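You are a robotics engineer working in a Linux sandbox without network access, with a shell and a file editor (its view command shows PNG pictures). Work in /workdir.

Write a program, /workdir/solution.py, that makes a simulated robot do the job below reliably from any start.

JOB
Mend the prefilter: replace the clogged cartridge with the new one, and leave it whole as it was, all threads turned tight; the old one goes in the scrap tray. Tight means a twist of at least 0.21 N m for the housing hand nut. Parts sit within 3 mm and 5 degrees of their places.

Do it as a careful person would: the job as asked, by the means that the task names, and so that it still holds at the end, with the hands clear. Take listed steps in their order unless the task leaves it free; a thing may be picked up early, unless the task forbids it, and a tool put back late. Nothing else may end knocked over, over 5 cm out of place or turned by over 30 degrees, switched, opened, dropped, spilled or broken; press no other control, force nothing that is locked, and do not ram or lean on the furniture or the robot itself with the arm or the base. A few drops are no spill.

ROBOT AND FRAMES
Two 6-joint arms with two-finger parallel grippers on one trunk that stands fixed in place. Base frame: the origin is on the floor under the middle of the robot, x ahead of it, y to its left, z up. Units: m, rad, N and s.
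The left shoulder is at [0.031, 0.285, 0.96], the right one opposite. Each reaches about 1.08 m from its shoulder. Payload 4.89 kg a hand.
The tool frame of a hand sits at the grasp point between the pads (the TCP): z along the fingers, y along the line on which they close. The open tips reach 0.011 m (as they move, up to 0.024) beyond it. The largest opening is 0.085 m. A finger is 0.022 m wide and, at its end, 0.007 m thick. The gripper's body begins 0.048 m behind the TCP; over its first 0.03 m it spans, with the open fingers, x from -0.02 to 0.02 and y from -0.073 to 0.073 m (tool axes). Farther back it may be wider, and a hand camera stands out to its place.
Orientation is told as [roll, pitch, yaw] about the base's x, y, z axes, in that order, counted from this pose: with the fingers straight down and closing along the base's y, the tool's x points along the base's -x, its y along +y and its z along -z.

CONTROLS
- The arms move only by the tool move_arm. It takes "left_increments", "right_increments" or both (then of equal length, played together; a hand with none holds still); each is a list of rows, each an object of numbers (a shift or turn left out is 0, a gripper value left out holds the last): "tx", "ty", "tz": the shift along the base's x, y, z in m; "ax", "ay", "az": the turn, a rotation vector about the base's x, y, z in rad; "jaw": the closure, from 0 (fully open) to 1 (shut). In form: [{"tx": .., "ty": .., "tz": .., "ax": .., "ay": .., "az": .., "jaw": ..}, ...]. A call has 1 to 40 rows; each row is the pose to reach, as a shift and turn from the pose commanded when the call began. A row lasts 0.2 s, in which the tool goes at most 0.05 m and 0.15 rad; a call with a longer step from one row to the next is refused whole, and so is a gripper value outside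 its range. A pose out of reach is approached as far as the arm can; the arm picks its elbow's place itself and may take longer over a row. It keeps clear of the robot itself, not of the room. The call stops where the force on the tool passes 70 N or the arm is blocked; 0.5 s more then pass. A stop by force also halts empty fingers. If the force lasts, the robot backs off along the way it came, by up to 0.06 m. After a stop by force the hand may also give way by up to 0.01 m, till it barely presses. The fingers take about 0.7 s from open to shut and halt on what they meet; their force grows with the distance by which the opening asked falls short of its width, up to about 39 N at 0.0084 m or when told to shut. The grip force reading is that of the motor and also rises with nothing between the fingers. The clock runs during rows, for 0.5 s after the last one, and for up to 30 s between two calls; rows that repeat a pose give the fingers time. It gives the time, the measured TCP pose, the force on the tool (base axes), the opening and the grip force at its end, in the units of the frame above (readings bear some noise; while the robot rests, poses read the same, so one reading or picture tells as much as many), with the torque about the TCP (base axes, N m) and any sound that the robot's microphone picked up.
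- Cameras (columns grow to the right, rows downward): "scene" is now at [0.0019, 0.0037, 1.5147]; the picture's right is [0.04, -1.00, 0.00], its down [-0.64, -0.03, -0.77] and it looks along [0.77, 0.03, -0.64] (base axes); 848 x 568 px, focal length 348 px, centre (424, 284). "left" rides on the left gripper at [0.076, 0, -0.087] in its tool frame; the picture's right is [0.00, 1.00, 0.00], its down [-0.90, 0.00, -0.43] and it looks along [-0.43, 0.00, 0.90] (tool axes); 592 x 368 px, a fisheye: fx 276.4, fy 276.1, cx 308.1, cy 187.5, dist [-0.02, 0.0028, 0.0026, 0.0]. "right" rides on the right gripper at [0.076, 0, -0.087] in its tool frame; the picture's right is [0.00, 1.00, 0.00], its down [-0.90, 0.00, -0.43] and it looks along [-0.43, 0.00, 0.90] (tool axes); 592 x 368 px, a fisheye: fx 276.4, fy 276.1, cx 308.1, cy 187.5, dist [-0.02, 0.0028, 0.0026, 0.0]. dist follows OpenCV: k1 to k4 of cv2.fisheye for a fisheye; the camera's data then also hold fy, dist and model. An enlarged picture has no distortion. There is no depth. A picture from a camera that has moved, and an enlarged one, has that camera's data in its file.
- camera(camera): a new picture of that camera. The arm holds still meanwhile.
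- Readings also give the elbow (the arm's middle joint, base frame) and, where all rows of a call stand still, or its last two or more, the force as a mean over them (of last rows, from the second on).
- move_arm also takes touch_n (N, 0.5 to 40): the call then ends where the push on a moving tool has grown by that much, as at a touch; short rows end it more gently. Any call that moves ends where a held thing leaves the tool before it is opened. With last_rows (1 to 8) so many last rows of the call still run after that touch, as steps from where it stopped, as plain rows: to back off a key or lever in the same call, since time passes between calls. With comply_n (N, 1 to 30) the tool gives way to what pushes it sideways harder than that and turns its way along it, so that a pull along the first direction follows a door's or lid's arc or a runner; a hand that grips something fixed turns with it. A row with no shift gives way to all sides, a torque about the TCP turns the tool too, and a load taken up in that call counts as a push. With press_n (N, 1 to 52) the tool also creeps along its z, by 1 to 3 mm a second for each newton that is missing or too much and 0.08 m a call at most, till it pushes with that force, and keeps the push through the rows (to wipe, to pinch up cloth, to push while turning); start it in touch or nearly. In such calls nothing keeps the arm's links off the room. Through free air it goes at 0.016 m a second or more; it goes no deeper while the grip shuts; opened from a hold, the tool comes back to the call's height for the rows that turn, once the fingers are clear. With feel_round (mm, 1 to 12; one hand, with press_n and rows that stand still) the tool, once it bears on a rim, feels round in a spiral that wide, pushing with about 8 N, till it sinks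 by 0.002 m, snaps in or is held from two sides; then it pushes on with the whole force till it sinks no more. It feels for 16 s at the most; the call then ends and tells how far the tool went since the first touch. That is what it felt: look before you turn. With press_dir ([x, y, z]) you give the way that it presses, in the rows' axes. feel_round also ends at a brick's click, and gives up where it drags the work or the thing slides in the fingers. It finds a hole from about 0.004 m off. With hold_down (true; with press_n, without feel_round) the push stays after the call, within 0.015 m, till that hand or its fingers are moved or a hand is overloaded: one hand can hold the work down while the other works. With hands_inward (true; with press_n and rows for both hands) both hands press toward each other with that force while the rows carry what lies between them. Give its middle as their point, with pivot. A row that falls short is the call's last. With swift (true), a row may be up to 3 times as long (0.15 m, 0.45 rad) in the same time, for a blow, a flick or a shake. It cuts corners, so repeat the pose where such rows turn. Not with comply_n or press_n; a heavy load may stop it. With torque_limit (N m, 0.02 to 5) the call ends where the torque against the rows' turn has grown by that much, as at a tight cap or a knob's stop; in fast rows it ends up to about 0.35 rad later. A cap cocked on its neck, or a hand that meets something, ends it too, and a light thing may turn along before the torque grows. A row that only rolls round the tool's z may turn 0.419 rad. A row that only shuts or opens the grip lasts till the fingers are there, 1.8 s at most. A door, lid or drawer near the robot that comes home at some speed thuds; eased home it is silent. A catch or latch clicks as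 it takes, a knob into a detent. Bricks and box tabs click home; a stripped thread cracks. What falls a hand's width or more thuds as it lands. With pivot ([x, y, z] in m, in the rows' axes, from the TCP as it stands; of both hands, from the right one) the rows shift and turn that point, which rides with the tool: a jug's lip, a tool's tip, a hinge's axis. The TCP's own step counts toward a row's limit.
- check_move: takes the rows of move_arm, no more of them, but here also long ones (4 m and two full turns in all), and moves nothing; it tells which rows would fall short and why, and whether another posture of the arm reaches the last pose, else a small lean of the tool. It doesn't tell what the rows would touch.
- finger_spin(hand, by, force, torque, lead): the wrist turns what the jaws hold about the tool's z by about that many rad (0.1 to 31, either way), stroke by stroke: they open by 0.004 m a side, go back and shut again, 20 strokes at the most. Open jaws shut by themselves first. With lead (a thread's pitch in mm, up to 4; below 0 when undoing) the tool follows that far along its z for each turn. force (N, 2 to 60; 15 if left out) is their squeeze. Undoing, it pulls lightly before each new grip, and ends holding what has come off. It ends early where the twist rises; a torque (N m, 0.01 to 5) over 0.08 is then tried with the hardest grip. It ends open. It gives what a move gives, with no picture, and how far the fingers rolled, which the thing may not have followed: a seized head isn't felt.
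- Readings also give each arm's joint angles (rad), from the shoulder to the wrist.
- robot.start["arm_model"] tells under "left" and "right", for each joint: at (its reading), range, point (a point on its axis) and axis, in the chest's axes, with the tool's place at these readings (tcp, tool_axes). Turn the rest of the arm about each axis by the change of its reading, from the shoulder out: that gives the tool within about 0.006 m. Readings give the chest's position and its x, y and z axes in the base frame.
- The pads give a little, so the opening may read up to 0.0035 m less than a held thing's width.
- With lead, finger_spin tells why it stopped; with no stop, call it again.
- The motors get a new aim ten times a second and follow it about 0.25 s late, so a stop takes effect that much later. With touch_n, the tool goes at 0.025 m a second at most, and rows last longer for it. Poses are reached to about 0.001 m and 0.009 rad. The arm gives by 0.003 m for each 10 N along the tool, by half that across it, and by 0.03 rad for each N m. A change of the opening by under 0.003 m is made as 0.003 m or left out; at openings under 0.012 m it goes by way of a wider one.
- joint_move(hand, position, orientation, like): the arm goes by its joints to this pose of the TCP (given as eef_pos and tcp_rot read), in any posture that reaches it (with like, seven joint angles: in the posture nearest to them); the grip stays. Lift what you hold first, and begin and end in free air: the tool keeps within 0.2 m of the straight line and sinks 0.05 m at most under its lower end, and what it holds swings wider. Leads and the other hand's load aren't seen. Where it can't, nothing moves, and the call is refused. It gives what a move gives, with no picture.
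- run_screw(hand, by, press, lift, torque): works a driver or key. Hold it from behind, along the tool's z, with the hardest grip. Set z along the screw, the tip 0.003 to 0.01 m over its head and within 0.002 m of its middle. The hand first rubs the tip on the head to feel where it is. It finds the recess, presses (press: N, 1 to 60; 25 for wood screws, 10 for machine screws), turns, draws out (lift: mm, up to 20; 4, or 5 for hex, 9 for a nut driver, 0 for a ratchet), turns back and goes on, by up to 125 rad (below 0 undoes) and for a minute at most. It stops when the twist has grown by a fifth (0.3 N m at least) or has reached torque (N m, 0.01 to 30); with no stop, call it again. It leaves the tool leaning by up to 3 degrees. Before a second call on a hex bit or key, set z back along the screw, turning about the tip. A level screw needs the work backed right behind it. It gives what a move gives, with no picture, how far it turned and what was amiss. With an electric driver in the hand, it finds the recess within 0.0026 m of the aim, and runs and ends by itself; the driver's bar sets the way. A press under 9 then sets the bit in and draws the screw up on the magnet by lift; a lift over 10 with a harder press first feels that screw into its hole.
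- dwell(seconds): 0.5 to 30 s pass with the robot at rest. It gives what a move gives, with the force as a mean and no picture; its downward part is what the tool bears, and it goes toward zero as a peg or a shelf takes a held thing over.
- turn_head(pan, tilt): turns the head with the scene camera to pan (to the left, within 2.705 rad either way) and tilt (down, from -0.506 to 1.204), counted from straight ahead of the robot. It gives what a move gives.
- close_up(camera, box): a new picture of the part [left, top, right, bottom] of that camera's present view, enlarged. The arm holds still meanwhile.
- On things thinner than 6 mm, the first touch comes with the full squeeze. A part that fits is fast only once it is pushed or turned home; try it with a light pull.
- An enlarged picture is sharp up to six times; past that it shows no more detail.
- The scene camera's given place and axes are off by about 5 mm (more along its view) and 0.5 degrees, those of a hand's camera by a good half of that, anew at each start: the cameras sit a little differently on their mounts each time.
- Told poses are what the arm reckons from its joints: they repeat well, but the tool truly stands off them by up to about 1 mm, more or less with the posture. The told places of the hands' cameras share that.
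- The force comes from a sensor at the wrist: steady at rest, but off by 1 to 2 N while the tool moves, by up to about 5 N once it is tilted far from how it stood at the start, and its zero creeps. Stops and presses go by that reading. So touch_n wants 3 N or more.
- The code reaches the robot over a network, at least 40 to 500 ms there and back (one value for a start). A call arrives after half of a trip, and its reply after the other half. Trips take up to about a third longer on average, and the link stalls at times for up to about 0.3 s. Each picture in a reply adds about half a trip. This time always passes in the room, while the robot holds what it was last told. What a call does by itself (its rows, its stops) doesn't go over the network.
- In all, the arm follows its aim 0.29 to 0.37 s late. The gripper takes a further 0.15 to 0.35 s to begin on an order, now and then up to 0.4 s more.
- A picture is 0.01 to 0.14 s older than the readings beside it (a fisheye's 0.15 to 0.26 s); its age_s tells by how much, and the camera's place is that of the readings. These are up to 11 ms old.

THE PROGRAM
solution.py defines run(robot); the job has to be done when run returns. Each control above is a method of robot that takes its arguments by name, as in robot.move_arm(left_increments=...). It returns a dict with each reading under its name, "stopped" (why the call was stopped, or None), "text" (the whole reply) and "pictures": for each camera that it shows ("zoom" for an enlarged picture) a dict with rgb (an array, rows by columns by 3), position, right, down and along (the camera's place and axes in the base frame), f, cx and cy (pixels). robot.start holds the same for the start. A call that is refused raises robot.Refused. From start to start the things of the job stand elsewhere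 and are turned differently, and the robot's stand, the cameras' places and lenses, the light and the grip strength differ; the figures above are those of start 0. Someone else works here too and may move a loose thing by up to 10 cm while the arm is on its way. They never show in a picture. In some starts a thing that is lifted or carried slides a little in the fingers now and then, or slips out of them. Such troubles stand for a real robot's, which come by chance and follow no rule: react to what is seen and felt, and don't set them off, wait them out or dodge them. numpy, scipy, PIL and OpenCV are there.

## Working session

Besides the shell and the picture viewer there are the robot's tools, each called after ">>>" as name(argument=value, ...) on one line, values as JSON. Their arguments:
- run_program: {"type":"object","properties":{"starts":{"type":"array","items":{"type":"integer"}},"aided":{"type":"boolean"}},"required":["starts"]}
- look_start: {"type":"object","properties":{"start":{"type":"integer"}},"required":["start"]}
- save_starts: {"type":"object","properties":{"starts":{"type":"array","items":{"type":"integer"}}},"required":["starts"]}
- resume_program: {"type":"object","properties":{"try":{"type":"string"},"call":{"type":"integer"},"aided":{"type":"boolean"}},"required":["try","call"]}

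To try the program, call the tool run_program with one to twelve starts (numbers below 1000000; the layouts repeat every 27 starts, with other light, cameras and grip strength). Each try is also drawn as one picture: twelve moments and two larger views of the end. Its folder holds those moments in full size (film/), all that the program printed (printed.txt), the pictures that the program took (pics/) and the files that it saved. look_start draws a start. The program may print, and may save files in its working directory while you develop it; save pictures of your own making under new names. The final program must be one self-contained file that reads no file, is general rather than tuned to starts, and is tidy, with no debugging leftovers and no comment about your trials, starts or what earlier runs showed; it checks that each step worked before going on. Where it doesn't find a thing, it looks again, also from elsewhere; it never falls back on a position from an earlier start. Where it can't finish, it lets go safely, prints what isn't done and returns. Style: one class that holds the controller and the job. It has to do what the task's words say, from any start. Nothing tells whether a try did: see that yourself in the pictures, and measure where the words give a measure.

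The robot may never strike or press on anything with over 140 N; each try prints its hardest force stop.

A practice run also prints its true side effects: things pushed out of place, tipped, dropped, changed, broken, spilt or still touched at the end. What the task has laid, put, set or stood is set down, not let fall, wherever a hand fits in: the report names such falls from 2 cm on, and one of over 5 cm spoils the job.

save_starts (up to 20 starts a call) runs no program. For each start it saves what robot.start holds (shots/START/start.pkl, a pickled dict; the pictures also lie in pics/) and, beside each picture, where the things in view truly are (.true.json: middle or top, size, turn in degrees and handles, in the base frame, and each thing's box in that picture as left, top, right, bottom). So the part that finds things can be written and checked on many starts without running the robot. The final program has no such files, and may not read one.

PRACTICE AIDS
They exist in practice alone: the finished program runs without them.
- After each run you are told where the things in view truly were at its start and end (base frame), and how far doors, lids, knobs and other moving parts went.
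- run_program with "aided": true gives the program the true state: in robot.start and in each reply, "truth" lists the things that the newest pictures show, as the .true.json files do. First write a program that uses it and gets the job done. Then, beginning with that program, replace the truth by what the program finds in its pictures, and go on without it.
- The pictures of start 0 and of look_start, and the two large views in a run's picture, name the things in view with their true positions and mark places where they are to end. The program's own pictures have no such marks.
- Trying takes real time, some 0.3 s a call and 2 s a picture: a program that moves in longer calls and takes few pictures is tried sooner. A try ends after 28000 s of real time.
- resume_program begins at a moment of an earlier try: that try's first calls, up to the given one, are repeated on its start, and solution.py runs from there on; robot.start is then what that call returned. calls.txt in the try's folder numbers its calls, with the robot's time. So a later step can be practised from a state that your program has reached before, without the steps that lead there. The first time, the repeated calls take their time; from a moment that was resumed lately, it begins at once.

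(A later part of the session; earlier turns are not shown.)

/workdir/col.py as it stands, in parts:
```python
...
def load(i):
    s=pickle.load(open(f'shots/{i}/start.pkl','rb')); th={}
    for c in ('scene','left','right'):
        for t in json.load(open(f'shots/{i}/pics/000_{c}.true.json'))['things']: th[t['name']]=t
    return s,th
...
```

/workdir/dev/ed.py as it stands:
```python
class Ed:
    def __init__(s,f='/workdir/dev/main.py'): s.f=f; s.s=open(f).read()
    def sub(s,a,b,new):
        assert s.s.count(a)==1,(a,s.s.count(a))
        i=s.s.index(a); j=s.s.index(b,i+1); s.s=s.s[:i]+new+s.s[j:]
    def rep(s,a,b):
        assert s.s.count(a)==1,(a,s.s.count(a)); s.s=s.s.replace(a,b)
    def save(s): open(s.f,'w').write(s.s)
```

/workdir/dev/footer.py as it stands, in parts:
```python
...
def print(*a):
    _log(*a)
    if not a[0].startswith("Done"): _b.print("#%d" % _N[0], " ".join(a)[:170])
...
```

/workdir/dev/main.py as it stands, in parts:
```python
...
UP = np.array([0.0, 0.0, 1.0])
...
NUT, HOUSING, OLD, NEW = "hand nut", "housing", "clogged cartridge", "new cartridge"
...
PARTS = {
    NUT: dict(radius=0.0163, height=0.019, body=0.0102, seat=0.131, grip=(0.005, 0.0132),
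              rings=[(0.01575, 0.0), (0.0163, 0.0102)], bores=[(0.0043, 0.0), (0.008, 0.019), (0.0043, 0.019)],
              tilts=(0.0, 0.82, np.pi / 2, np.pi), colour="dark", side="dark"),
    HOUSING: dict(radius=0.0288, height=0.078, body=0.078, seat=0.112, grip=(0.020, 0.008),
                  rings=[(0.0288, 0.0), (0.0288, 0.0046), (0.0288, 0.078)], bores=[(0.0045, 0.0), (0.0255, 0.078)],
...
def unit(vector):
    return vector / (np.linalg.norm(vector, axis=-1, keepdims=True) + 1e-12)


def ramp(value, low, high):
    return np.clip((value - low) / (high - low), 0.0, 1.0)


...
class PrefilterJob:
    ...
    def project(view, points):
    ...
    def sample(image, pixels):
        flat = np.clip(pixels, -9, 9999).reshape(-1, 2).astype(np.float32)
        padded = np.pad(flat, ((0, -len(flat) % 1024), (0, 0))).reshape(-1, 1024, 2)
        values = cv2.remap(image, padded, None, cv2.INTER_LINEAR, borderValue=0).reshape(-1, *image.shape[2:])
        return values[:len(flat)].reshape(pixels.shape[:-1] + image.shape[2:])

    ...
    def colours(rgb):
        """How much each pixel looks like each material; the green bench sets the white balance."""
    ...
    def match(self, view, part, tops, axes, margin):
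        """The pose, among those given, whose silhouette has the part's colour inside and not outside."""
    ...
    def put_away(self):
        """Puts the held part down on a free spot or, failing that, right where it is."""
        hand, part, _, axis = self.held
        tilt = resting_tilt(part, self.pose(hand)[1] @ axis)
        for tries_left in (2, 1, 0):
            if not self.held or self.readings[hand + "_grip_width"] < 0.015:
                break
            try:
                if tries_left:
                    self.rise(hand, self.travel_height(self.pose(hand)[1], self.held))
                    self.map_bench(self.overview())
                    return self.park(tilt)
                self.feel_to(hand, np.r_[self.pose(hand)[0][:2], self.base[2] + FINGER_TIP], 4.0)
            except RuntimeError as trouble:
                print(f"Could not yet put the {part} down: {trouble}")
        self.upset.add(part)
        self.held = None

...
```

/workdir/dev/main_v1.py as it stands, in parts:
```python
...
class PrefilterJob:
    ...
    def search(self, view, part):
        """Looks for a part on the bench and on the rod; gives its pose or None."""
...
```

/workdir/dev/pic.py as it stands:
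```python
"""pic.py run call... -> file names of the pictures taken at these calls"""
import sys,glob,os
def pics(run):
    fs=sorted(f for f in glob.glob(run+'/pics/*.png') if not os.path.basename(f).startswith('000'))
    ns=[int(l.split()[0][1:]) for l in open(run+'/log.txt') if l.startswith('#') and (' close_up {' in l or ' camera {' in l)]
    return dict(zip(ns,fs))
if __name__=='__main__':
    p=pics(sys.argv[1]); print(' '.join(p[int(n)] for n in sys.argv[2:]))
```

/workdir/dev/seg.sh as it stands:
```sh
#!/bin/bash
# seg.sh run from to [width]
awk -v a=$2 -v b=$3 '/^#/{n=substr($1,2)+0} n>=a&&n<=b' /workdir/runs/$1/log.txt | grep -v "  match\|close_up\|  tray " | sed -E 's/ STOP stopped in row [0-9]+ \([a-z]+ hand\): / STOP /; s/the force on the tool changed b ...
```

View /workdir/v/a.png

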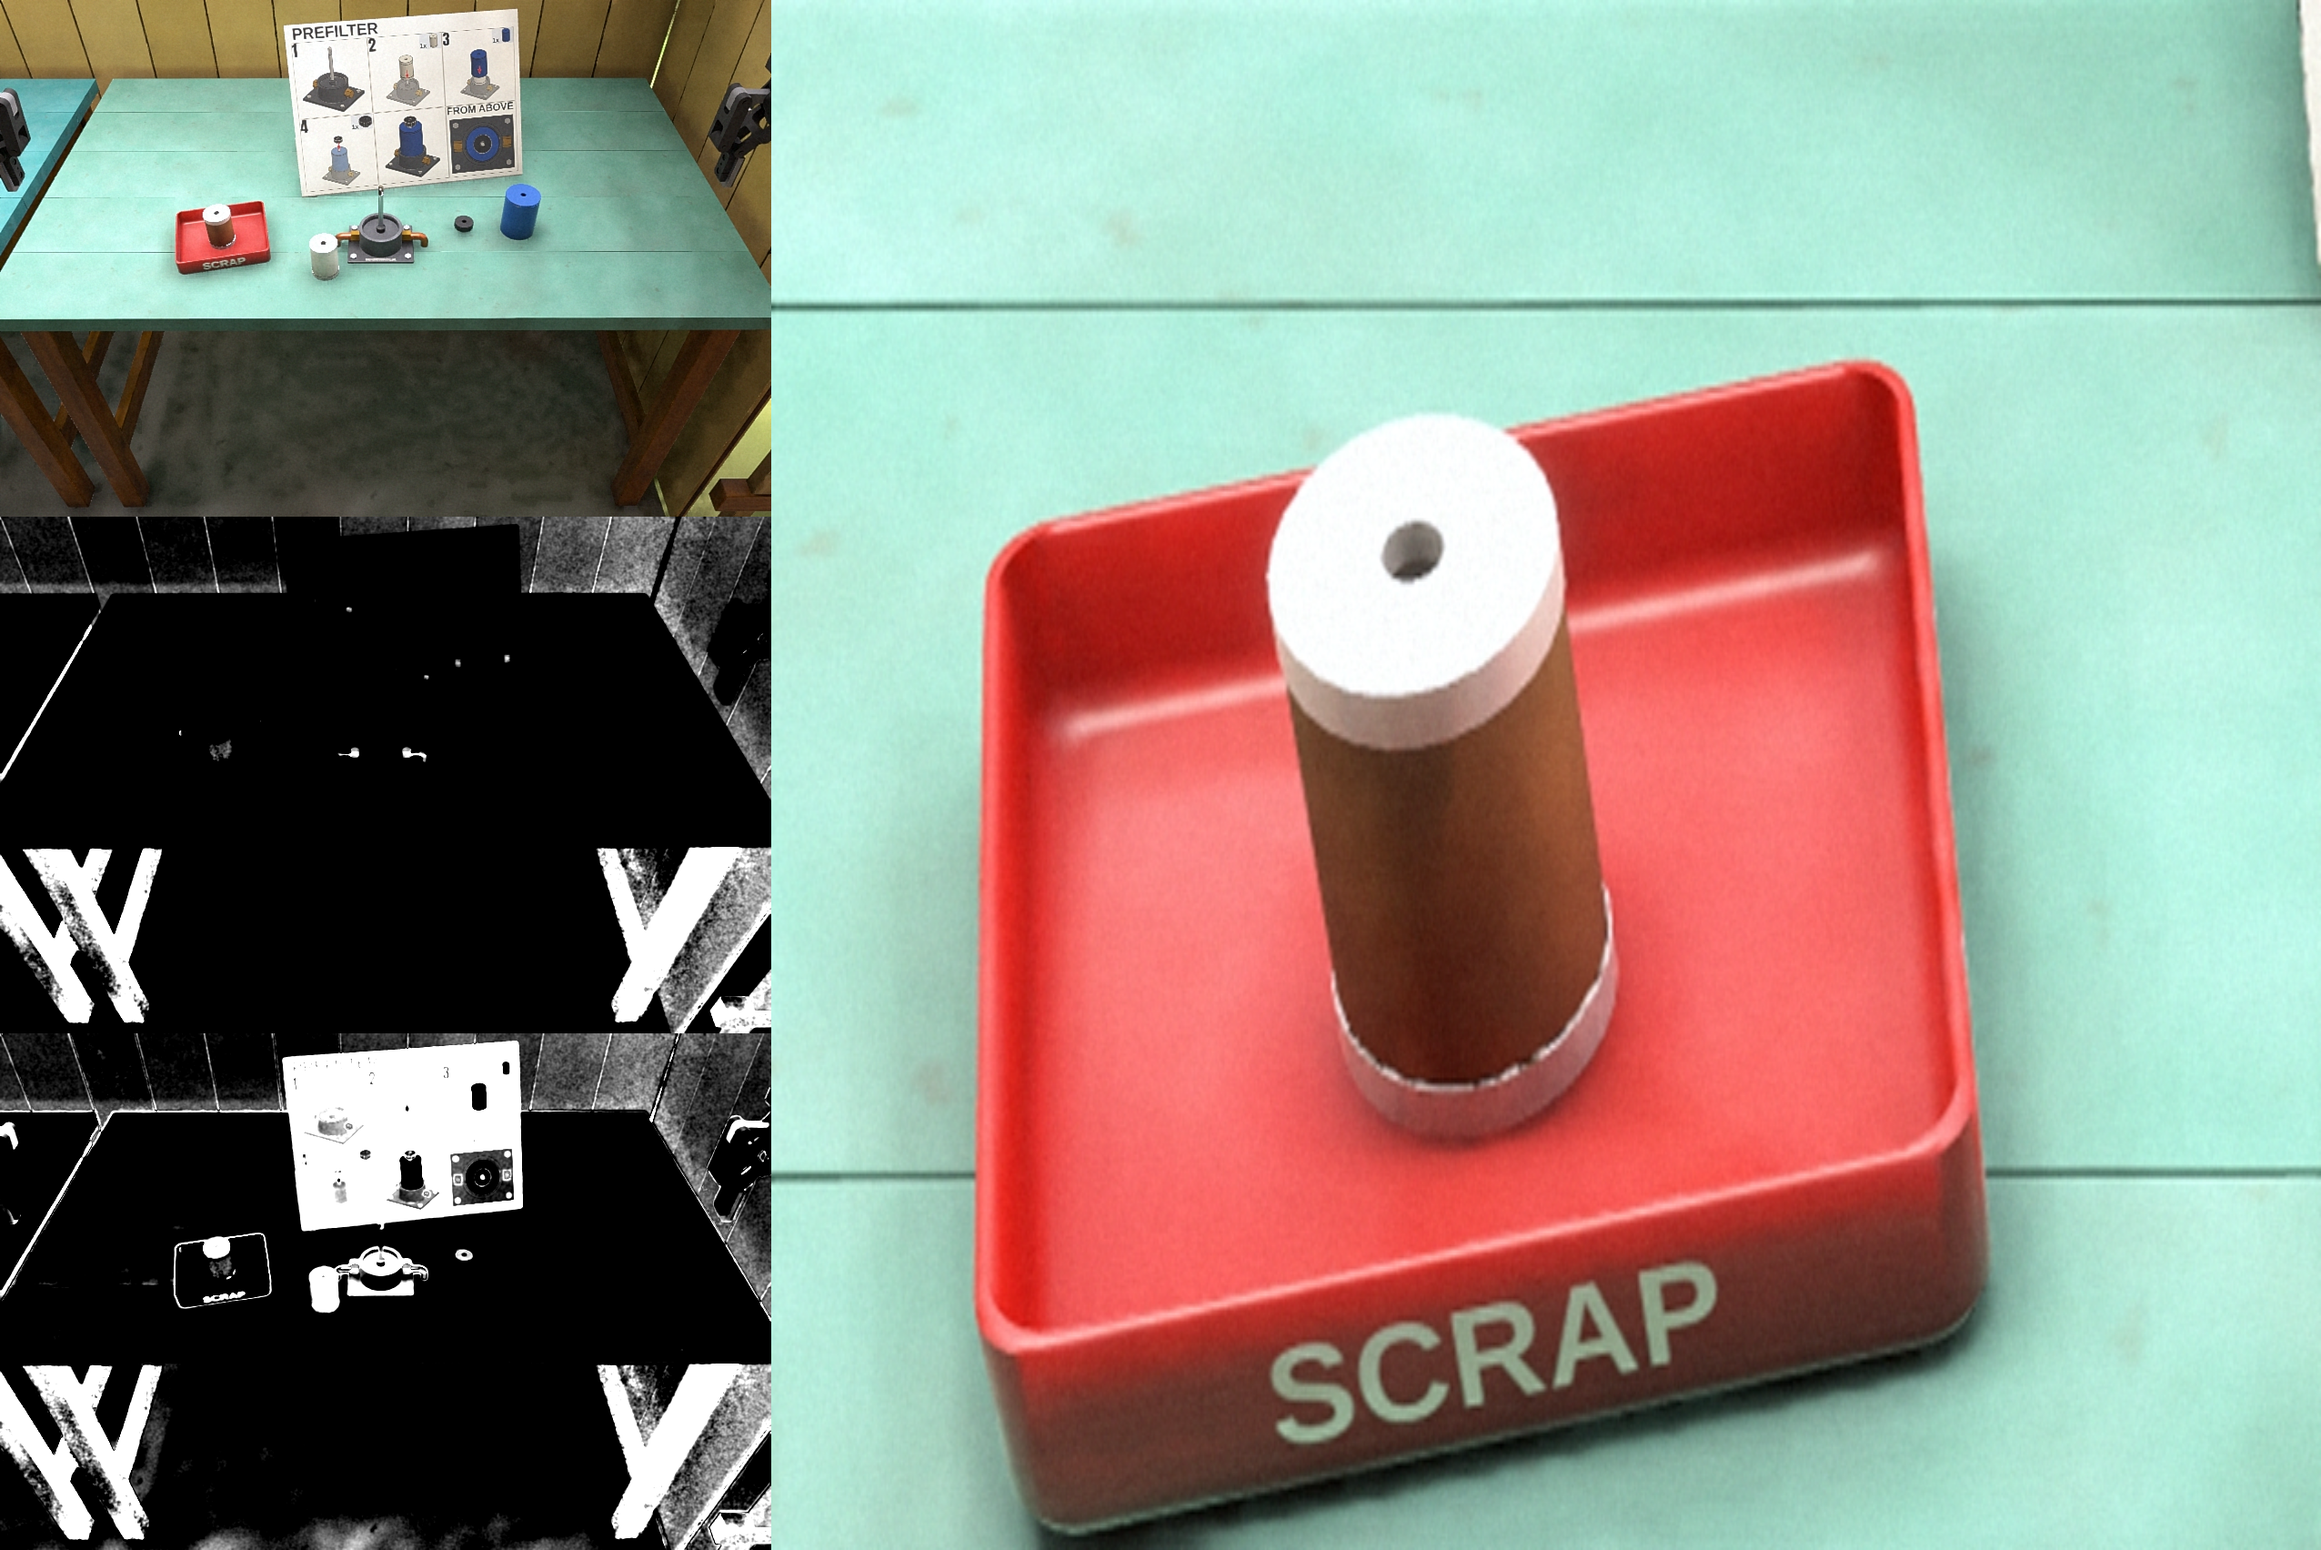

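```bash
cd /workdir && cat > dev/t_col.py <<'E'
import sys,json,glob,re; sys.path[:0]=['/workdir/dev','/workdir']
from main import *
from pic import pics
from PIL import Image
def ld(f):
    v=json.load(open(f[:-4]+'.json')); v={k:(np.array(x) if isinstance(x,list) else x) for k,x in v.items()}
    v['rgb']=np.array(Image.open(f).convert('RGB')); return v
def chroma(v):
    rgb = cv2.GaussianBlur(v['rgb'].astype(np.float32), (0, 0), 0.8) + 6.0
    red, blue = np.log(rgb[..., 0] / rgb[..., 1]), np.log(rgb[..., 2] / rgb[..., 1]); light=rgb.max(-1)
    g=(red < -0.12) & (red > -0.55) & (blue < 0.02) & (blue > -0.35) & (light > 70)
    return np.stack([red,blue,light],-1),(np.median(red[g]),np.median(blue[g]),np.median(light[g]))
if __name__=='__main__':
  for run in sorted(glob.glob('runs/%s*'%sys.argv[1])):
    p=pics(run); L=open(run+'/log.txt').read().split('\n')
    i=max(k for k,l in enumerate(L) if 'Done: put the clogged' in l)
    k=next(k for k in range(i,len(L)) if 'overview' in L[k]); n=int(L[k].split()[0][1:])
    v=ld(p[n]); C,b=chroma(v); out=[run[-3:],np.round(b,2)]
    seen={}
    for l in L[k:k+60]:
        m=re.match(r'\s+fit (.*?) (\[.*?\]) axis \[0.0, 0.0\] q ([\d.]+)',l)
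        if m and float(m[3])>.6: seen.setdefault(m[1],np.array(eval(m[2])))
    for part in (OLD,NEW,HOUSING,NUT):
        if part in seen:
            t=seen[part]; d=unit((v['position']-t)*[1,1,0]); s=PARTS[part]
            pts=np.array([t+s['radius']*(np.cos(a)*d+np.sin(a)*np.cross(UP,d))-f*s['body']*UP for a in (-.5,0,.5) for f in (.3,.5,.7)])
            c=PrefilterJob.sample(C,PrefilterJob.project(v,pts)); out+=[part[:3],np.round(np.median(c,0)/[1,1,b[2]],2)]
    t=seen[OLD]; pts=np.array([t+[x,y,-.064] for x,y in((0,.04),(0,-.04),(-.02,.04),(-.02,-.04))])
    out+=['tray',np.round(np.median(PrefilterJob.sample(C,PrefilterJob.project(v,pts)),0)/[1,1,b[2]],2)]
    print(*out)
E
python3 dev/t_col.py 018
cat > /tmp/c2.py <<'E'
import sys; sys.path[:0]=['/workdir/dev','/workdir']
from t_col import *
for cam in ('scene','left','right'):
    B=np.array([chroma(ld(f))[1] for f in sorted(glob.glob('shots/*/pics/000_%s.png'%cam)+glob.glob('runs/018*/pics/000_%s.png'%cam))])
    print(cam,len(B),np.round(B.min(0),2),np.round(np.median(B,0),2),np.round(B.max(0),2))
E
python3 /tmp/c2.py
```

```text
100 [ -0.33  -0.17 135.82] clo [ 0.61 -0.53  0.54] new [-0.03 -0.19  0.82] hou [-0.71  0.41  0.51] han [-0.2  -0.17  0.25] tray [ 0.93 -0.06  1.3 ]
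101 [-3.4000e-01 -1.3000e-01  1.5274e+02] clo [ 0.45 -0.45  0.65] new [-0.02 -0.12  1.09] hou [-0.73  0.49  0.73] han [-0.29 -0.12  0.33] tray [ 0.99 -0.04  1.17]
102 [-2.8000e-01 -1.2000e-01  1.9426e+02] clo [ 0.5  -0.41  0.65] new [-0.01 -0.12  0.95] hou [-0.55  0.45  0.62] han [0.04 0.01 0.54] tray [ 0.97 -0.03  1.32]
103 [-2.8000e-01 -1.8000e-01  1.9973e+02] clo [ 0.56 -0.5   0.55] new [-0.02 -0.2   0.74] hou [-0.51  0.33  0.46] han [-0.25 -0.17  0.71] tray [ 0.95 -0.11  1.25]
104 [ -0.3   -0.18 139.43] clo [ 0.5  -0.41  0.65] new [ 0.03 -0.18  0.94] hou [-0.69  0.41  0.59] han [-0.31 -0.18  0.9 ] tray [ 1.05 -0.1   1.25]
105 [-3.0000e-01 -1.4000e-01  1.8106e+02] clo [ 0.51 -0.38  0.63] new [ 0.   -0.12  0.99] hou [-0.67  0.46  0.67] han [-0.09 -0.07  0.4 ] tray [ 1.04 -0.04  1.19]
106 [-2.7000e-01 -1.9000e-01  2.0841e+02] clo [ 0.53 -0.5   0.66] new [ 0.04 -0.21  0.95] hou [-0.55  0.36  0.57] tray [ 1.01 -0.13  1.24]
107 [ -0.27  -0.17 161.73] clo [ 0.57 -0.53  0.57] new [-0.   -0.22  0.86] hou [-0.63  0.36  0.51] han [ 0.04 -0.06  0.51] tray [ 0.99 -0.1   1.36]
108 [-3.400e-01 -1.300e-01  1.506e+02] clo [ 0.51 -0.44  0.6 ] new [-0.02 -0.14  0.95] hou [-0.73  0.48  0.64] han [-0.23 -0.09  0.22] tray [ 1.   -0.03  1.2 ]
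109 [-3.0000e-01 -9.0000e-02  2.0817e+02] clo [ 0.59 -0.31  0.64] new [-0.06 -0.1   0.84] hou [-0.66  0.39  0.49] han [0.02 0.03 0.49] tray [ 0.82 -0.02  1.24]
110 [-3.2000e-01 -1.1000e-01  1.7624e+02] clo [ 0.52 -0.44  0.63] new [-0.03 -0.15  0.91] hou [-0.68  0.48  0.67] han [-0.18 -0.08  0.27] tray [ 1.11 -0.05  1.18]
111 [-3.00e-01 -1.50e-01  1.77e+02] clo [ 0.51 -0.47  0.68] new [ 0.04 -0.15  0.99] hou [-0.66  0.47  0.68] han [-0.25 -0.14  0.38] tray [ 0.96 -0.05  1.2 ]
scene 39 [ -0.37  -0.21 123.05] [-3.0000e-01 -1.5000e-01  1.6706e+02] [-2.3000e-01 -9.0000e-02  2.1659e+02]
left 39 [ -0.45  -0.22 146.74] [-3.0000e-01 -1.4000e-01  1.9567e+02] [-2.5000e-01 -1.0000e-02  2.5995e+02]
right 39 [ -0.36  -0.21 156.88] [-2.9000e-01 -1.5000e-01  1.9012e+02] [-2.3000e-01 -9.0000e-02  2.5501e+02]
```

```bash
cd /workdir && cp dev/main.py dev/main_v5.py && python3 - <<'E'
import sys; sys.path[:0]=['dev']
from ed import Ed
e=Ed()
e.rep("""            brown=ramp(red, 0.15, 0.3) * ramp(blue, -0.35, -0.5),
""","""            brown=ramp(red, 0.15, 0.3) * ramp(blue + 0.2 * red, -0.08, -0.18),
            copper=ramp(red, 0.15, 0.3) * ramp(blue, -0.35, -0.5) * ramp(light, 0.4, 0.6),
""")
e.rep("""        maps["copper"] = maps["brown"] * ramp(light, 0.4, 0.6)
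""","")
e.save()
E
cat > dev/t_col2.py <<'E'
import sys; sys.path[:0]=['/workdir/dev','/workdir']
from t_col import *
import main_v5
tiles=[]
for run in sorted(glob.glob('runs/%s*'%sys.argv[1])):
    p=pics(run); L=open(run+'/log.txt').read().split('\n')
    i=max(k for k,l in enumerate(L) if 'Done: put the clogged' in l)
    k=next(k for k in range(i,len(L)) if 'overview' in L[k]); n=int(L[k].split()[0][1:])
    v=ld(p[n]); seen={}
    for l in L[k:k+60]:
        m=re.match(r'\s+fit (.*?) (\[.*?\]) axis \[0.0, 0.0\] q ([\d.]+)',l)
        if m and float(m[3])>.6: seen.setdefault(m[1],np.array(eval(m[2])))
    out=[run[-3:]]
    for M in (main_v5.PrefilterJob,PrefilterJob):
        j=M.__new__(M); w=dict(v,colours=M.colours(v['rgb']))
        out.append([round(float(j.match(w,a,seen[b],UP,.0025)[2]),2) if b in seen else None for a,b in((OLD,OLD),(OLD,NEW),(NEW,OLD),(NEW,NEW),(HOUSING,HOUSING),(NUT,NUT))])
    print(*out)
    u=PrefilterJob.project(v,seen[OLD]-.03*UP).astype(int); s=np.s_[u[1]-50:u[1]+50,u[0]-65:u[0]+65]
    tiles.append(np.vstack([v['rgb'][s]]+[np.repeat((w['colours'][c][s]*255).astype(np.uint8)[...,None],3,2) for c in('brown','soiled')]))
Image.fromarray(np.hstack(tiles)).save('v/a.png')
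E
python3 dev/t_col2.py 018
```

```text
100 [0.32, 0.0, 0.0, 0.33, 0.28, 0.16] [0.31, 0.0, 0.0, 0.33, 0.28, 0.16]
101 [0.31, 0.0, 0.0, 0.34, 0.31, 0.16] [0.38, 0.0, 0.0, 0.34, 0.31, 0.16]
102 [0.35, 0.0, 0.24, 0.23, 0.62, -0.01] [0.65, 0.0, 0.24, 0.23, 0.62, -0.01]
103 [0.27, 0.0, 0.0, 0.55, 0.41, 0.0] [0.26, 0.0, 0.0, 0.55, 0.41, 0.0]
104 [0.24, 0.0, 0.0, 0.44, 0.49, 0.0] [0.21, 0.0, 0.0, 0.44, 0.49, 0.0]
105 [0.16, 0.0, 0.0, 0.12, 0.16, 0.13] [0.2, 0.0, 0.0, 0.12, 0.16, 0.13]
106 [0.51, 0.0, 0.0, 0.88, 0.72, None] [0.61, 0.0, 0.0, 0.88, 0.72, None]
107 [0.48, 0.0, 0.0, 0.26, 0.35, 0.17] [0.52, 0.0, 0.0, 0.26, 0.35, 0.17]
108 [0.55, 0.0, 0.0, 0.91, 0.96, 0.81] [0.83, 0.0, 0.0, 0.91, 0.96, 0.81]
109 [0.12, 0.0, 0.0, 0.23, 0.23, 0.13] [0.17, 0.0, 0.0, 0.23, 0.23, 0.13]
110 [0.4, 0.0, 0.0, 0.4, 0.65, 0.35] [0.56, 0.0, 0.0, 0.4, 0.65, 0.35]
111 [0.13, 0.0, 0.0, 0.2, 0.3, 0.13] [0.22, 0.0, 0.0, 0.2, 0.3, 0.13]
```

View /workdir/v/a.png

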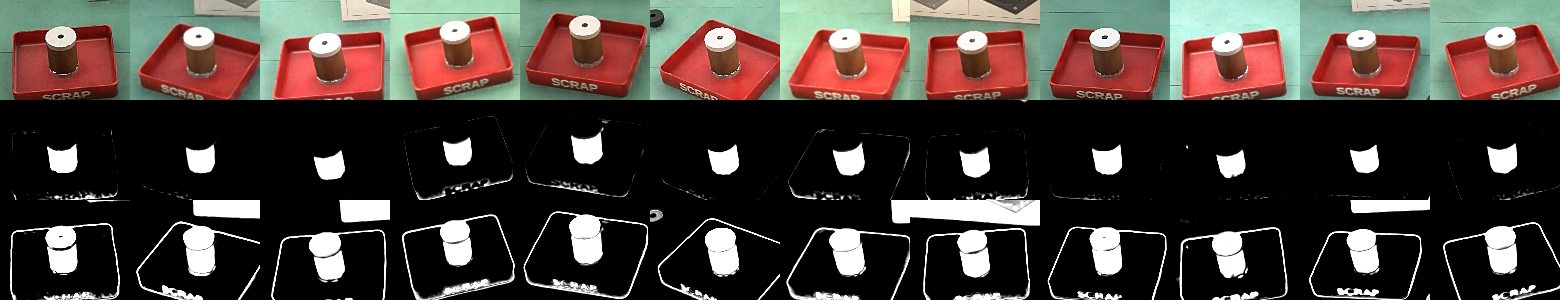

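```bash
cd /workdir && sed -i "s|    v=ld(p\[n\]); seen={}|    v=ld(p[n]); seen={}; v['position']=v['position']-1e-3*np.array(eval(re.search(r'calibrate scene (\\\\[.*?\\\\])','\\\\n'.join(L))[1]))|" dev/t_col2.py && grep -n "seen={}" dev/t_col2.py && python3 dev/t_col2.py 018
```

```text
9:    v=ld(p[n]); seen={}; v['position']=v['position']-1e-3*np.array(eval(re.search(r'calibrate scene (\[.*?\])','\n'.join(L))[1]))
100 [0.6, 0.0, 0.0, 0.98, 0.86, 0.97] [0.74, 0.0, 0.0, 0.98, 0.86, 0.97]
101 [0.57, 0.0, 0.0, 0.95, 0.97, 0.96] [0.83, 0.0, 0.0, 0.95, 0.97, 0.96]
102 [0.43, 0.0, 0.0, 0.98, 0.95, 0.75] [0.73, 0.0, 0.0, 0.98, 0.95, 0.75]
103 [0.59, 0.0, 0.0, 0.79, 0.78, 0.98] [0.73, 0.0, 0.0, 0.79, 0.78, 0.98]
104 [0.68, 0.0, 0.0, 0.97, 0.96, 0.98] [0.82, 0.0, 0.0, 0.97, 0.96, 0.98]
105 [0.61, 0.0, 0.0, 0.99, 0.97, 1.0] [0.88, 0.0, 0.0, 0.99, 0.97, 1.0]
106 [0.67, 0.0, 0.0, 0.98, 0.91, None] [0.81, 0.0, 0.0, 0.98, 0.91, None]
107 [0.62, 0.0, 0.0, 0.99, 0.8, 0.92] [0.78, 0.0, 0.0, 0.99, 0.8, 0.92]
108 [0.51, 0.0, 0.0, 0.99, 0.96, 0.97] [0.79, 0.0, 0.0, 0.99, 0.96, 0.97]
109 [0.0, 0.0, 0.0, 0.95, 0.91, 0.92] [0.71, 0.0, 0.0, 0.95, 0.91, 0.92]
110 [0.47, 0.0, 0.0, 0.95, 0.99, 0.93] [0.74, 0.0, 0.0, 0.95, 0.99, 0.93]
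111 [0.58, 0.0, 0.0, 0.81, 0.97, 0.98] [0.79, 0.0, 0.0, 0.81, 0.97, 0.98]
```

```bash
cd /workdir && grep -n "Done\|Could" runs/018_start106/log.txt; grep "hand nut" runs/018_start106/log.txt | cut -c1-120 | sed -n 8,60p; python3 dev/pic.py runs/018_start106 $(grep overview runs/018_start106/log.txt | tail -1 | cut -d' ' -f1 | tr -d '#')
```

```text
27:Done: find the filter
43:Done: check the second hand's camera
105:Done: undo the hand nut
143:Done: take the housing off
259:Done: put the clogged cartridge in the scrap tray
331:Done: fit the new cartridge
397:Done: put the housing back
457:Done: screw the hand nut tight
460:Done: take the hands clear
     fit hand nut [0.8501, 0.1689, 0.7587] axis [0.0, 0.0] q 0.78 moved [0.1, -0.1, -0.2] 
Done: undo the hand nut
     match hand nut [0.847, 0.169, 0.7589] [0.0, 0.0, 1.0] score 0.86 
     fit hand nut [0.8494, 0.169, 0.7589] axis [0.0, 0.0] q 0.85 moved [2.3, -0.0, -0.0] 
     match hand nut [0.8494, 0.169, 0.7589] [0.0, 0.0, 1.0] score 0.79 
     match hand nut [0.835, -0.014, 0.7589] [0.0, 0.0, 1.0] score 0.32 
     fit hand nut [0.8409, -0.0236, 0.7589] axis [0.0, 0.0] q 0.32 moved [5.8, -9.6, -0.0] 
     match hand nut [0.8409, -0.0236, 0.7589] [0.0, 0.0, 1.0] score 0.00 
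     match hand nut [0.817, 0.001, 0.7589] [0.0, 0.0, 1.0] score 0.20 
     match hand nut [0.9917, -0.062, 0.7588] [0.73, 0.0, 0.68] score 0.49 
     fit hand nut [0.9923, -0.062, 0.7588] axis [0.703, 0.034] q 0.48 moved [4.3, -0.0, -0.0] 
     match hand nut [0.9923, -0.062, 0.7588] [0.7, 0.03, 0.71] score 0.49 
     match hand nut [0.9947, -0.119, 0.7588] [0.73, 0.0, 0.68] score 0.46 
     fit hand nut [0.9953, -0.1084, 0.7588] axis [0.71, 0.044] q 0.49 moved [4.3, 10.6, -0.0] 
     match hand nut [0.9953, -0.1084, 0.7588] [0.71, 0.04, 0.7] score 0.32 
     match hand nut [0.8387, -0.014, 0.7588] [0.73, 0.0, 0.68] score 0.38 
     fit hand nut [0.8526, -0.0098, 0.7588] axis [0.722, -0.128] q 0.47 moved [17.6, 4.1, -0.0] 
     match hand nut [0.8526, -0.0098, 0.7588] [0.72, -0.13, 0.68] score 0.00 
     match hand nut [0.814, -0.0059, 0.7562] [0.0, 1.0, 0.0] score 0.42 
     fit hand nut [0.8231, 0.0036, 0.7562] axis [0.867, 0.498] q 0.34 moved [9.1, 14.5, 0.0] 
     match hand nut [0.8231, 0.0036, 0.7562] [0.87, 0.5, -0.0] score 0.27 
     match hand nut [0.841, -0.0059, 0.7562] [0.0, 1.0, 0.0] score 0.37 
     fit hand nut [0.8361, -0.0217, 0.7562] axis [-0.978, 0.209] q 0.37 moved [-4.9, -10.7, 0.0] 
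     match hand nut [0.8361, -0.0217, 0.7562] [-0.98, 0.21, -0.01] score 0.00 
     match hand nut [0.817, 0.0931, 0.7562] [0.0, 1.0, 0.0] score 0.36 
     fit hand nut [0.8232, 0.0777, 0.7562] axis [0.919, -0.389] q 0.33 moved [6.1, -10.3, 0.0] 
     match hand nut [0.8232, 0.0777, 0.7562] [0.92, -0.39, -0.07] score 0.34 
     match hand nut [0.844, -0.014, 0.7399] [0.0, 0.0, -1.0] score 0.27 
     match hand nut [0.835, -0.014, 0.7589] [0.0, 0.0, 1.0] score 0.31 
     fit hand nut [0.8117, 0.0002, 0.7589] axis [0.0, 0.0] q 0.30 moved [-23.3, 14.2, -0.0] 
     match hand nut [0.8117, 0.0002, 0.7589] [0.0, 0.0, 1.0] score 0.10 
     match hand nut [0.817, 0.001, 0.7589] [0.0, 0.0, 1.0] score 0.19 
     match hand nut [0.9917, -0.062, 0.7588] [0.73, 0.0, 0.68] score 0.50 
     fit hand nut [0.9923, -0.0621, 0.7588] axis [0.701, 0.013] q 0.48 moved [4.3, -0.1, -0.0] 
     match hand nut [0.9923, -0.0621, 0.7588] [0.7, 0.01, 0.71] score 0.51 
     match hand nut [0.9947, -0.119, 0.7588] [0.73, 0.0, 0.68] score 0.47 
     fit hand nut [0.9954, -0.1136, 0.7588] axis [0.688, 0.087] q 0.52 moved [4.4, 5.4, -0.0] 
     match hand nut [0.9954, -0.1136, 0.7588] [0.69, 0.09, 0.72] score 0.35 
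     match hand nut [0.904, 0.0632, 0.7588] [0.59, 0.43, 0.68] score 0.44 
     fit hand nut [0.8917, 0.0528, 0.7588] axis [0.55, 0.506] q 0.48 moved [-9.3, -8.2, -0.0] 
     match hand nut [0.8917, 0.0528, 0.7588] [0.55, 0.51, 0.66] score 0.00 
     match hand nut [0.814, -0.0059, 0.7562] [0.0, 1.0, 0.0] score 0.41 
     fit hand nut [0.823, 0.0036, 0.7562] axis [0.862, 0.506] q 0.35 moved [9.0, 14.5, 0.0] 
     match hand nut [0.823, 0.0036, 0.7562] [0.86, 0.51, -0.02] score 0.29 
     match hand nut [0.841, -0.0059, 0.7562] [0.0, 1.0, 0.0] score 0.36 
     fit hand nut [0.8359, -0.0213, 0.7562] axis [-0.976, 0.219] q 0.38 moved [-5.1, -10.3, 0.0] 
     match hand nut [0.8359, -0.0213, 0.7562] [-0.98, 0.22, -0.02] score 0.00 
     match hand nut [0.988, -0.1058, 0.7562] [-0.59, 0.81, 0.0] score 0.36 
     fit hand nut [0.9861, -0.114, 0.7562] axis [-0.996, -0.028] q 0.28 moved [-4.9, -4.0, 0.0] 
     match hand nut [0.9861, -0.114, 0.7562] [-1.0, -0.03, -0.08] score 0.19 
     match hand nut [0.916, 0.046, 0.7399] [0.0, 0.0, -1.0] score 0.30 
     fit hand nut [0.8974, 0.03, 0.7399] axis [0.0, 0.0] q 0.34 moved [-18.6, -16.1, -0.0] 
     match hand nut [0.8974, 0.03, 0.7399] [0.0, 0.0, -1.0] score 0.00 
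runs/018_start106/pics/254_zoom.png
```

```bash
cd /workdir && grep -n "overview" runs/018_start106/log.txt | cut -c1-60 | tr '\n' ' '; echo; awk 'NR>=143 && NR<=160' runs/018_start106/log.txt | cut -c1-140; python3 - <<'E'
import sys; sys.path[:0]=['/workdir/dev','/workdir']
from t_col import *
run='runs/018_start106'; p=pics(run)
ns=[int(l.split()[0][1:]) for l in open(run+'/log.txt') if 'overview' in l]
a=ld(p[ns[3]]); c=PrefilterJob.colours(a['rgb'])
A=np.vstack([a['rgb'][100:380],np.repeat((c['dark'][100:380]*255).astype(np.uint8)[...,None],3,2)])
Image.fromarray(A).save('v/a.png'); print(ns)
E
```

```text
31:#22  viewpoints>overview>look close_up {'camera': 'scene' 45:#28  viewpoints>overview>look close_up {'camera': 'scene' 108:#81  viewpoints>overview>look close_up {'camera': 'scene 146:#106  viewpoints>overview>look close_up {'camera': 'scen 211:#137  viewpoints>overview>look close_up {'camera': 'scen 260:#149  viewpoints>overview>look close_up {'camera': 'scen 334:#182  viewpoints>overview>look close_up {'camera': 'scen 400:#213  viewpoints>overview>look close_up {'camera': 'scen 
Done: take the housing off
#104 240.7 travel>rise>go L p[0.7629,0.1511,0.9227] r[-0.002,-0.075,-0.208] F[0.3,-0.2,-0.4] Tz-0.01 w0.0756
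#105 244.4 rest>travel>go L p[0.51,0.39,1.1195] r[-0.002,0.005,-0.002] F[0.1,-0.4,-0.2] Tz-0.01 w0.0751
#106  viewpoints>overview>look close_up {'camera': 'scene','box': [175,221,638,354]}
     tray True [0.83, 0.298, 0.77] [0.14, 0.148] None pipes [0.06, 1.0, 0.0]
#107  inspect>close_look>look close_up {'camera': 'scene','box': [385,230,435,280]}
     fit clogged cartridge [0.85, 0.04, 0.8381] axis [0.0, 0.0] q 0.70 moved [-0.0, 0.0, -19.8] 
     match hand nut [0.835, -0.014, 0.7589] [0.0, 0.0, 1.0] score 0.32 
#108  inspect>close_look>look close_up {'camera': 'scene','box': [408,262,458,312]}
     fit hand nut [0.8409, -0.0236, 0.7589] axis [0.0, 0.0] q 0.32 moved [5.8, -9.6, -0.0] 
     match hand nut [0.8409, -0.0236, 0.7589] [0.0, 0.0, 1.0] score 0.00 
     match hand nut [0.817, 0.001, 0.7589] [0.0, 0.0, 1.0] score 0.20 
     match hand nut [0.9917, -0.062, 0.7588] [0.73, 0.0, 0.68] score 0.49 
#109  inspect>close_look>look close_up {'camera': 'scene','box': [430,231,480,281]}
     fit hand nut [0.9923, -0.062, 0.7588] axis [0.703, 0.034] q 0.48 moved [4.3, -0.0, -0.0] 
     match hand nut [0.9923, -0.062, 0.7588] [0.7, 0.03, 0.71] score 0.49 
     match hand nut [0.9947, -0.119, 0.7588] [0.73, 0.0, 0.68] score 0.46 
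#110  inspect>close_look>look close_up {'camera': 'scene','box': [449,230,499,280]}
[22, 28, 81, 106, 137, 149, 182, 213]
```

View /workdir/v/a.png

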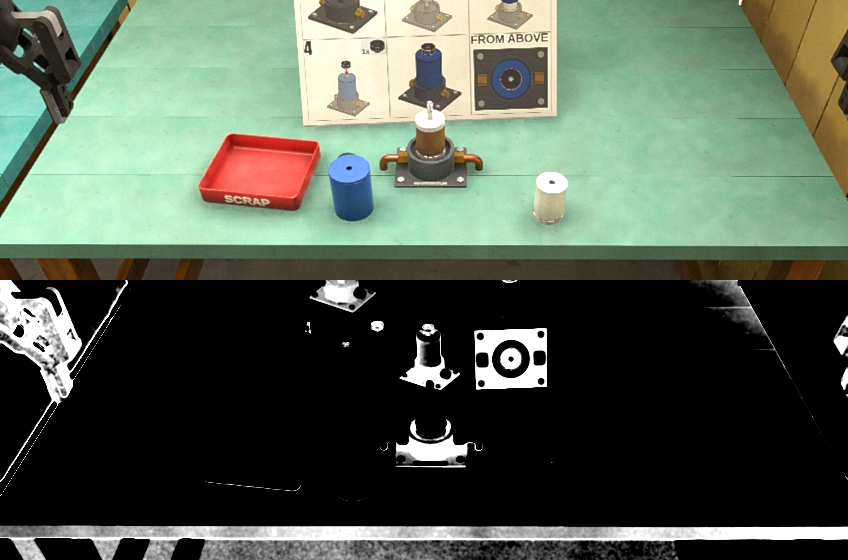

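```bash
cd /workdir && for f in runs/01[2-68]*/log.txt; do grep -H -B0 "Could not\|Not done" $f | sed 's|runs/||; s|/log.txt||; s/Could not yet //' | cut -c1-150; done | head -90
```

```text
014_start11:put the clogged cartridge in the scrap tray: the clogged cartridge is not to be seen
--
014_start11:put the clogged cartridge in the scrap tray: the clogged cartridge is not to be seen
--
014_start11:put the clogged cartridge in the scrap tray: the clogged cartridge is not to be seen
--
014_start11:put the clogged cartridge in the scrap tray: the clogged cartridge is not to be seen
--
014_start11:put the clogged cartridge in the scrap tray: the clogged cartridge is not to be seen
014_start11:Not done: put the clogged cartridge in the scrap tray; fit the new cartridge; put the housing back; screw the hand nut tight
014_start12:fit the new cartridge: the new cartridge has slipped out of the fingers
014_start13:find the filter: the filter is not to be seen
014_start15:fit the new cartridge: the right camera does not find the new cartridge where it should be
014_start16:put the housing back: the right camera does not find the housing where it should be
014_start17:fit the new cartridge: the right camera does not find the new cartridge where it should be
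014_start19:put the clogged cartridge in the scrap tray: the clogged cartridge is not to be seen
--
014_start19:put the clogged cartridge in the scrap tray: the right arm falls 166 mm short
--
014_start19:put the clogged cartridge in the scrap tray: the right arm falls 75 mm short
--
014_start19:put the clogged cartridge in the scrap tray: the right arm falls 75 mm short
--
014_start19:put the clogged cartridge in the scrap tray: the right arm falls 75 mm short
014_start19:Not done: put the clogged cartridge in the scrap tray; fit the new cartridge; put the housing back; screw the hand nut tight
--
014_start19:take the hands clear: the right arm falls 75 mm short
--
014_start19:take the hands clear: the right arm falls 75 mm short
--
014_start19:take the hands clear: the right arm falls 75 mm short
--
014_start19:take the hands clear: the right arm falls 75 mm short
--
014_start19:take the hands clear: the right arm falls 75 mm short
014_start5:undo the hand nut: the hand nut has slipped out of the fingers
--
014_start5:undo the hand nut: the hand nut is not to be seen
--
014_start5:undo the hand nut: the hand nut is not to be seen
--
014_start5:undo the hand nut: the hand nut is not to be seen
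--
014_start5:undo the hand nut: the hand nut is not to be seen
014_start5:Not done: undo the hand nut; take the housing off; put the clogged cartridge in the scrap tray; fit the new cartridge; put the housing back
014_start7:take the housing off: the housing has slipped out of the fingers
--
014_start7:fit the new cartridge: the right camera does not find the new cartridge where it should be
015_start11:fit the new cartridge: the left camera does not find the new cartridge where it should be
015_start19:put the housing back: the housing does not go over the rod
015_start20:screw the hand nut tight: the hand nut has slipped out of the fingers
--
015_start20:screw the hand nut tight: the right camera does not find the hand nut where it should be
--
015_start20:screw the hand nut tight: the right camera does not find the hand nut where it should be
--
015_start20:screw the hand nut tight: the right camera does not find the hand nut where it should be
--
015_start20:screw the hand nut tight: the right camera does not find the hand nut where it should be
015_start20:Not done: screw the hand nut tight
015_start21:fit the new cartridge: the right camera does not find the new cartridge where it should be
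015_start23:put the housing back: the housing has slipped out of the fingers
--
015_start23:put the housing back: the housing has slipped out of the fingers
015_start5:take the housing off: the housing has slipped out of the fingers
018_start100:take the housing off: the housing has slipped out of the fingers
--
018_start100:put the housing back: the housing has slipped out of the fingers
--
018_start100:put the housing back: the right camera does not find the housing where it should be
018_start102:put the housing back: the left camera does not find the housing where it should be
018_start109:put the clogged cartridge in the scrap tray: the clogged cartridge is not to be seen
018_start110:fit the new cartridge: the right camera does not find the new cartridge where it should be
```

```bash
cd /workdir && for r in 014_start5 015_start20; do n=$(grep -B1 "nut has slipped" runs/$r/log.txt | head -1 | cut -d' ' -f1 | tr -d '#'); dev/seg.sh $r $((n-4)) $((n+6)) 210; echo ....; done; grep -h "inspect_hold" -A1 runs/018*/log.txt | grep fit | awk '{print $2,$3,$(NF-7),$(NF-6),$(NF-4),$(NF-2),$(NF-1),$NF}' | head -0; grep -h "inspect_hold" -A1 runs/01[458]*/log.txt | grep "  fit" | sed -E 's/ERR.*//' | python3 -c "
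import sys,re,numpy as np
for l in sys.stdin:
    m=re.search(r'moved (\[.*?\])',l); a=re.search(r'axis (\[.*?\])',l)
    if np.linalg.norm(eval(m[1]))>2.2 or np.linalg.norm(eval(a[1]))>.06: print(l.rstrip())
"
```

```text
#67 142.5 lift>unscrew>feel_to L p[0.8503,0.0897,0.902] r[0.0,0.002,2.456] F[0.0,0.1,0.2] Tz-0.01 w0.0319
#68 143.8 lift>rise>go L p[0.8502,0.0894,0.913] r[0.0,0.002,2.456] F[0.1,0.0,0.4] Tz-0.02 w0.0319
#69 147.9 carry>travel>go L p[0.8503,0.0896,0.9123] r[-0.002,0.002,0.979] F[-0.1,0.0,-0.1] Tz0.01 w0.0319
#70 151.1 carry>travel>go L p[0.7504,0.0905,0.9129] r[0.002,0.0,-0.046] F[0.2,0.3,-0.4] Tz0.0 w0.0319
#71 153.2 set_down>carry>go L p[0.7502,0.0901,0.7931] r[0.002,0.0,-0.046] F[-0.1,-0.1,1.0] Tz0.0 w0.0 STOP the held thing left the tool; the commanded pose is now the 
Could not yet undo the hand nut: the hand nut has slipped out of the fingers
#72 154.3 let_go>set_jaws L p[0.7502,0.0901,0.7931] r[0.002,0.0,-0.046] F[0.3,0.0,0.7] Tz-0.01 w0.0161
#73 156.6 travel>rise>go L p[0.7502,0.0899,0.9222] r[0.002,0.0,-0.046] F[0.2,0.3,-0.1] Tz-0.02 w0.0161
#74 160.3 rest>travel>go L p[0.51,0.3898,1.1204] r[-0.002,-0.002,0.002] F[-0.1,0.1,0.3] Tz-0.01 w0.0161
     fit new cartridge [0.7605, 0.2023, 0.8038] axis [0.0, 0.0] q 0.76 moved [-6.0, -1.8, 0.0] ERR [1.5, 0.3, -0.2] tilt 0
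     fit hand nut [0.7214, 0.0959, 0.7588] axis [0.0, 0.0] q 0.36 moved [-15.2, -3.2, 0.0] ERR [-16.6, -1.1, -15.2] tilt 47
....
#196 394.5 approach>descend>feel_to R p[0.7501,-0.1635,0.768] r[0.002,0.0,0.208] F[-0.8,0.0,-0.6] Tz0.0 w0.0503
     fit hand nut [0.7504, -0.1639, 0.7589] axis [0.0, 0.0] q 0.76 moved [0.5, -0.1, -0.4] ERR [0.4, 0.1, -0.1] tilt 0
#198 396.6 put_on>approach>go R p[0.7505,-0.1634,0.767] r[0.002,0.0,0.208] F[-0.6,0.1,-0.8] Tz0.0 w0.0503
#199 398.2 put_on>lift>set_jaws R p[0.7507,-0.1634,0.7672] r[0.002,0.0,0.211] F[-0.6,0.3,-0.6] Tz0.0 w0.0309
#200 400.4 lift>rise>go R p[0.7504,-0.1635,0.9131] r[0.002,0.0,0.211] F[-0.7,0.2,-1.0] Tz-0.01 w0.0 STOP the held thing left the tool; the commanded pose is now the ['heard: thud']
Could not yet screw the hand nut tight: the hand nut has slipped out of the fingers
#201 401.8 let_go>set_jaws R p[0.7505,-0.1635,0.9129] r[0.002,0.0,0.211] F[-0.6,0.0,-0.9] Tz-0.02 w0.016 ['heard: thud,thud']
#202 403.2 travel>rise>go R p[0.7503,-0.1633,0.9231] r[0.002,0.0,0.211] F[-0.6,-0.4,-0.5] Tz0.0 w0.016
#203 406.6 rest>travel>go R p[0.5104,-0.3901,1.1202] r[0.002,0.004,0.005] F[-0.8,0.0,-0.6] Tz-0.01 w0.016
     fit hand nut [0.6404, -0.5538, 0.7592] axis [0.0, 0.0] q 0.21 moved [-23.9, -4.4, 0.0] ERR [-282.6, -326.8, 723.2] tilt 90
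     fit hand nut [0.6501, -0.5212, 0.7592] axis [0.0, 0.0] q 0.14 moved [-14.1, 7.3, 0.0] ERR [-272.9, -294.2, 723.2] tilt 90
....
     fit hand nut [0.8518, 0.0891, 0.9022] axis [-0.048, 0.026] q 0.57 moved [2.2, -1.2, -3.4]
     fit clogged cartridge [0.8109, 0.1606, 0.8197] axis [-0.016, 0.007] q 0.84 moved [0.8, -0.7, -13.6]
     fit hand nut [0.8455, 0.0419, 0.9121] axis [0.145, -0.062] q 0.46 moved [-4.3, 2.2, 7.2]
     fit hand nut [0.7552, -0.2149, 0.7872] axis [0.036, 0.006] q 0.57 moved [-1.6, 0.4, 2.5]
     fit housing [0.7275, -0.3535, 0.8383] axis [-0.009, 0.003] q 0.83 moved [-0.6, 0.2, -4.9]
     fit housing [0.835, -0.2778, 0.8403] axis [-0.001, 0.004] q 0.83 moved [-0.6, 0.1, -2.6]
     fit housing [0.758, -0.1351, 0.8443] axis [-0.07, -0.013] q 0.74 moved [-0.2, -0.2, 0.9]
     fit clogged cartridge [0.8454, 0.1371, 0.8177] axis [-0.001, 0.002] q 0.76 moved [1.2, 0.0, -15.5]
     fit hand nut [0.8862, 0.3535, 0.7903] axis [0.0, 0.005] q 0.72 moved [1.6, 0.2, 4.9]
```

```bash
cd /workdir && grep "inspect_hold" -A1 runs/01[3458]*/log.txt | grep "  fit" | python3 -c "
import sys,re,numpy as np
n=0
for l in sys.stdin:
    n+=1
    m=re.search(r'moved (\[.*?\])',l); a=re.search(r'axis (\[.*?\])',l)
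    if np.linalg.norm(eval(m[1]))>2.2 or np.linalg.norm(eval(a[1]))>.06: print(l.rstrip()[5:])
print(n)"; grep -h "inspect_hold" -A1 runs/018*/log.txt | grep "fit hand nut" | awk '{for(i=1;i<=NF;i++) if($i=="q") printf "%s ", $(i+1)}'
```

```text
014_start13/log.txt-     fit hand nut [0.8518, 0.0891, 0.9022] axis [-0.048, 0.026] q 0.57 moved [2.2, -1.2, -3.4] ERR [2.8, -0.9, -3.8] tilt 0
014_start16/log.txt-     fit clogged cartridge [0.8109, 0.1606, 0.8197] axis [-0.016, 0.007] q 0.84 moved [0.8, -0.7, -13.6] ERR [0.9, -1.4, -1.3] tilt 0
014_start9/log.txt-     fit hand nut [0.8455, 0.0419, 0.9121] axis [0.145, -0.062] q 0.46 moved [-4.3, 2.2, 7.2] ERR [-4.5, 0.9, 7.1] tilt 0
015_start11/log.txt-     fit hand nut [0.7552, -0.2149, 0.7872] axis [0.036, 0.006] q 0.57 moved [-1.6, 0.4, 2.5] ERR [-1.8, 0.1, 3.2] tilt 0
015_start19/log.txt-     fit housing [0.7275, -0.3535, 0.8383] axis [-0.009, 0.003] q 0.83 moved [-0.6, 0.2, -4.9] ERR [-0.5, 0.5, 0.3] tilt 0
015_start19/log.txt-     fit housing [0.835, -0.2778, 0.8403] axis [-0.001, 0.004] q 0.83 moved [-0.6, 0.1, -2.6] ERR [-0.0, 0.2, 0.3] tilt 0
015_start23/log.txt-     fit housing [0.758, -0.1351, 0.8443] axis [-0.07, -0.013] q 0.74 moved [-0.2, -0.2, 0.9] ERR [-2.0, -0.1, -0.7] tilt 3
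018_start101/log.txt-     fit clogged cartridge [0.8454, 0.1371, 0.8177] axis [-0.001, 0.002] q 0.76 moved [1.2, 0.0, -15.5]
018_start105/log.txt-     fit hand nut [0.8862, 0.3535, 0.7903] axis [0.0, 0.005] q 0.72 moved [1.6, 0.2, 4.9]
205
0.74 0.76 0.82 0.73 0.74 0.79 0.75 0.79 0.78 0.75 0.73 0.72 0.72 0.78 0.69 0.82 0.77 0.76 0.82 0.74 0.80 0.78 0.77 0.74 0.78 
```

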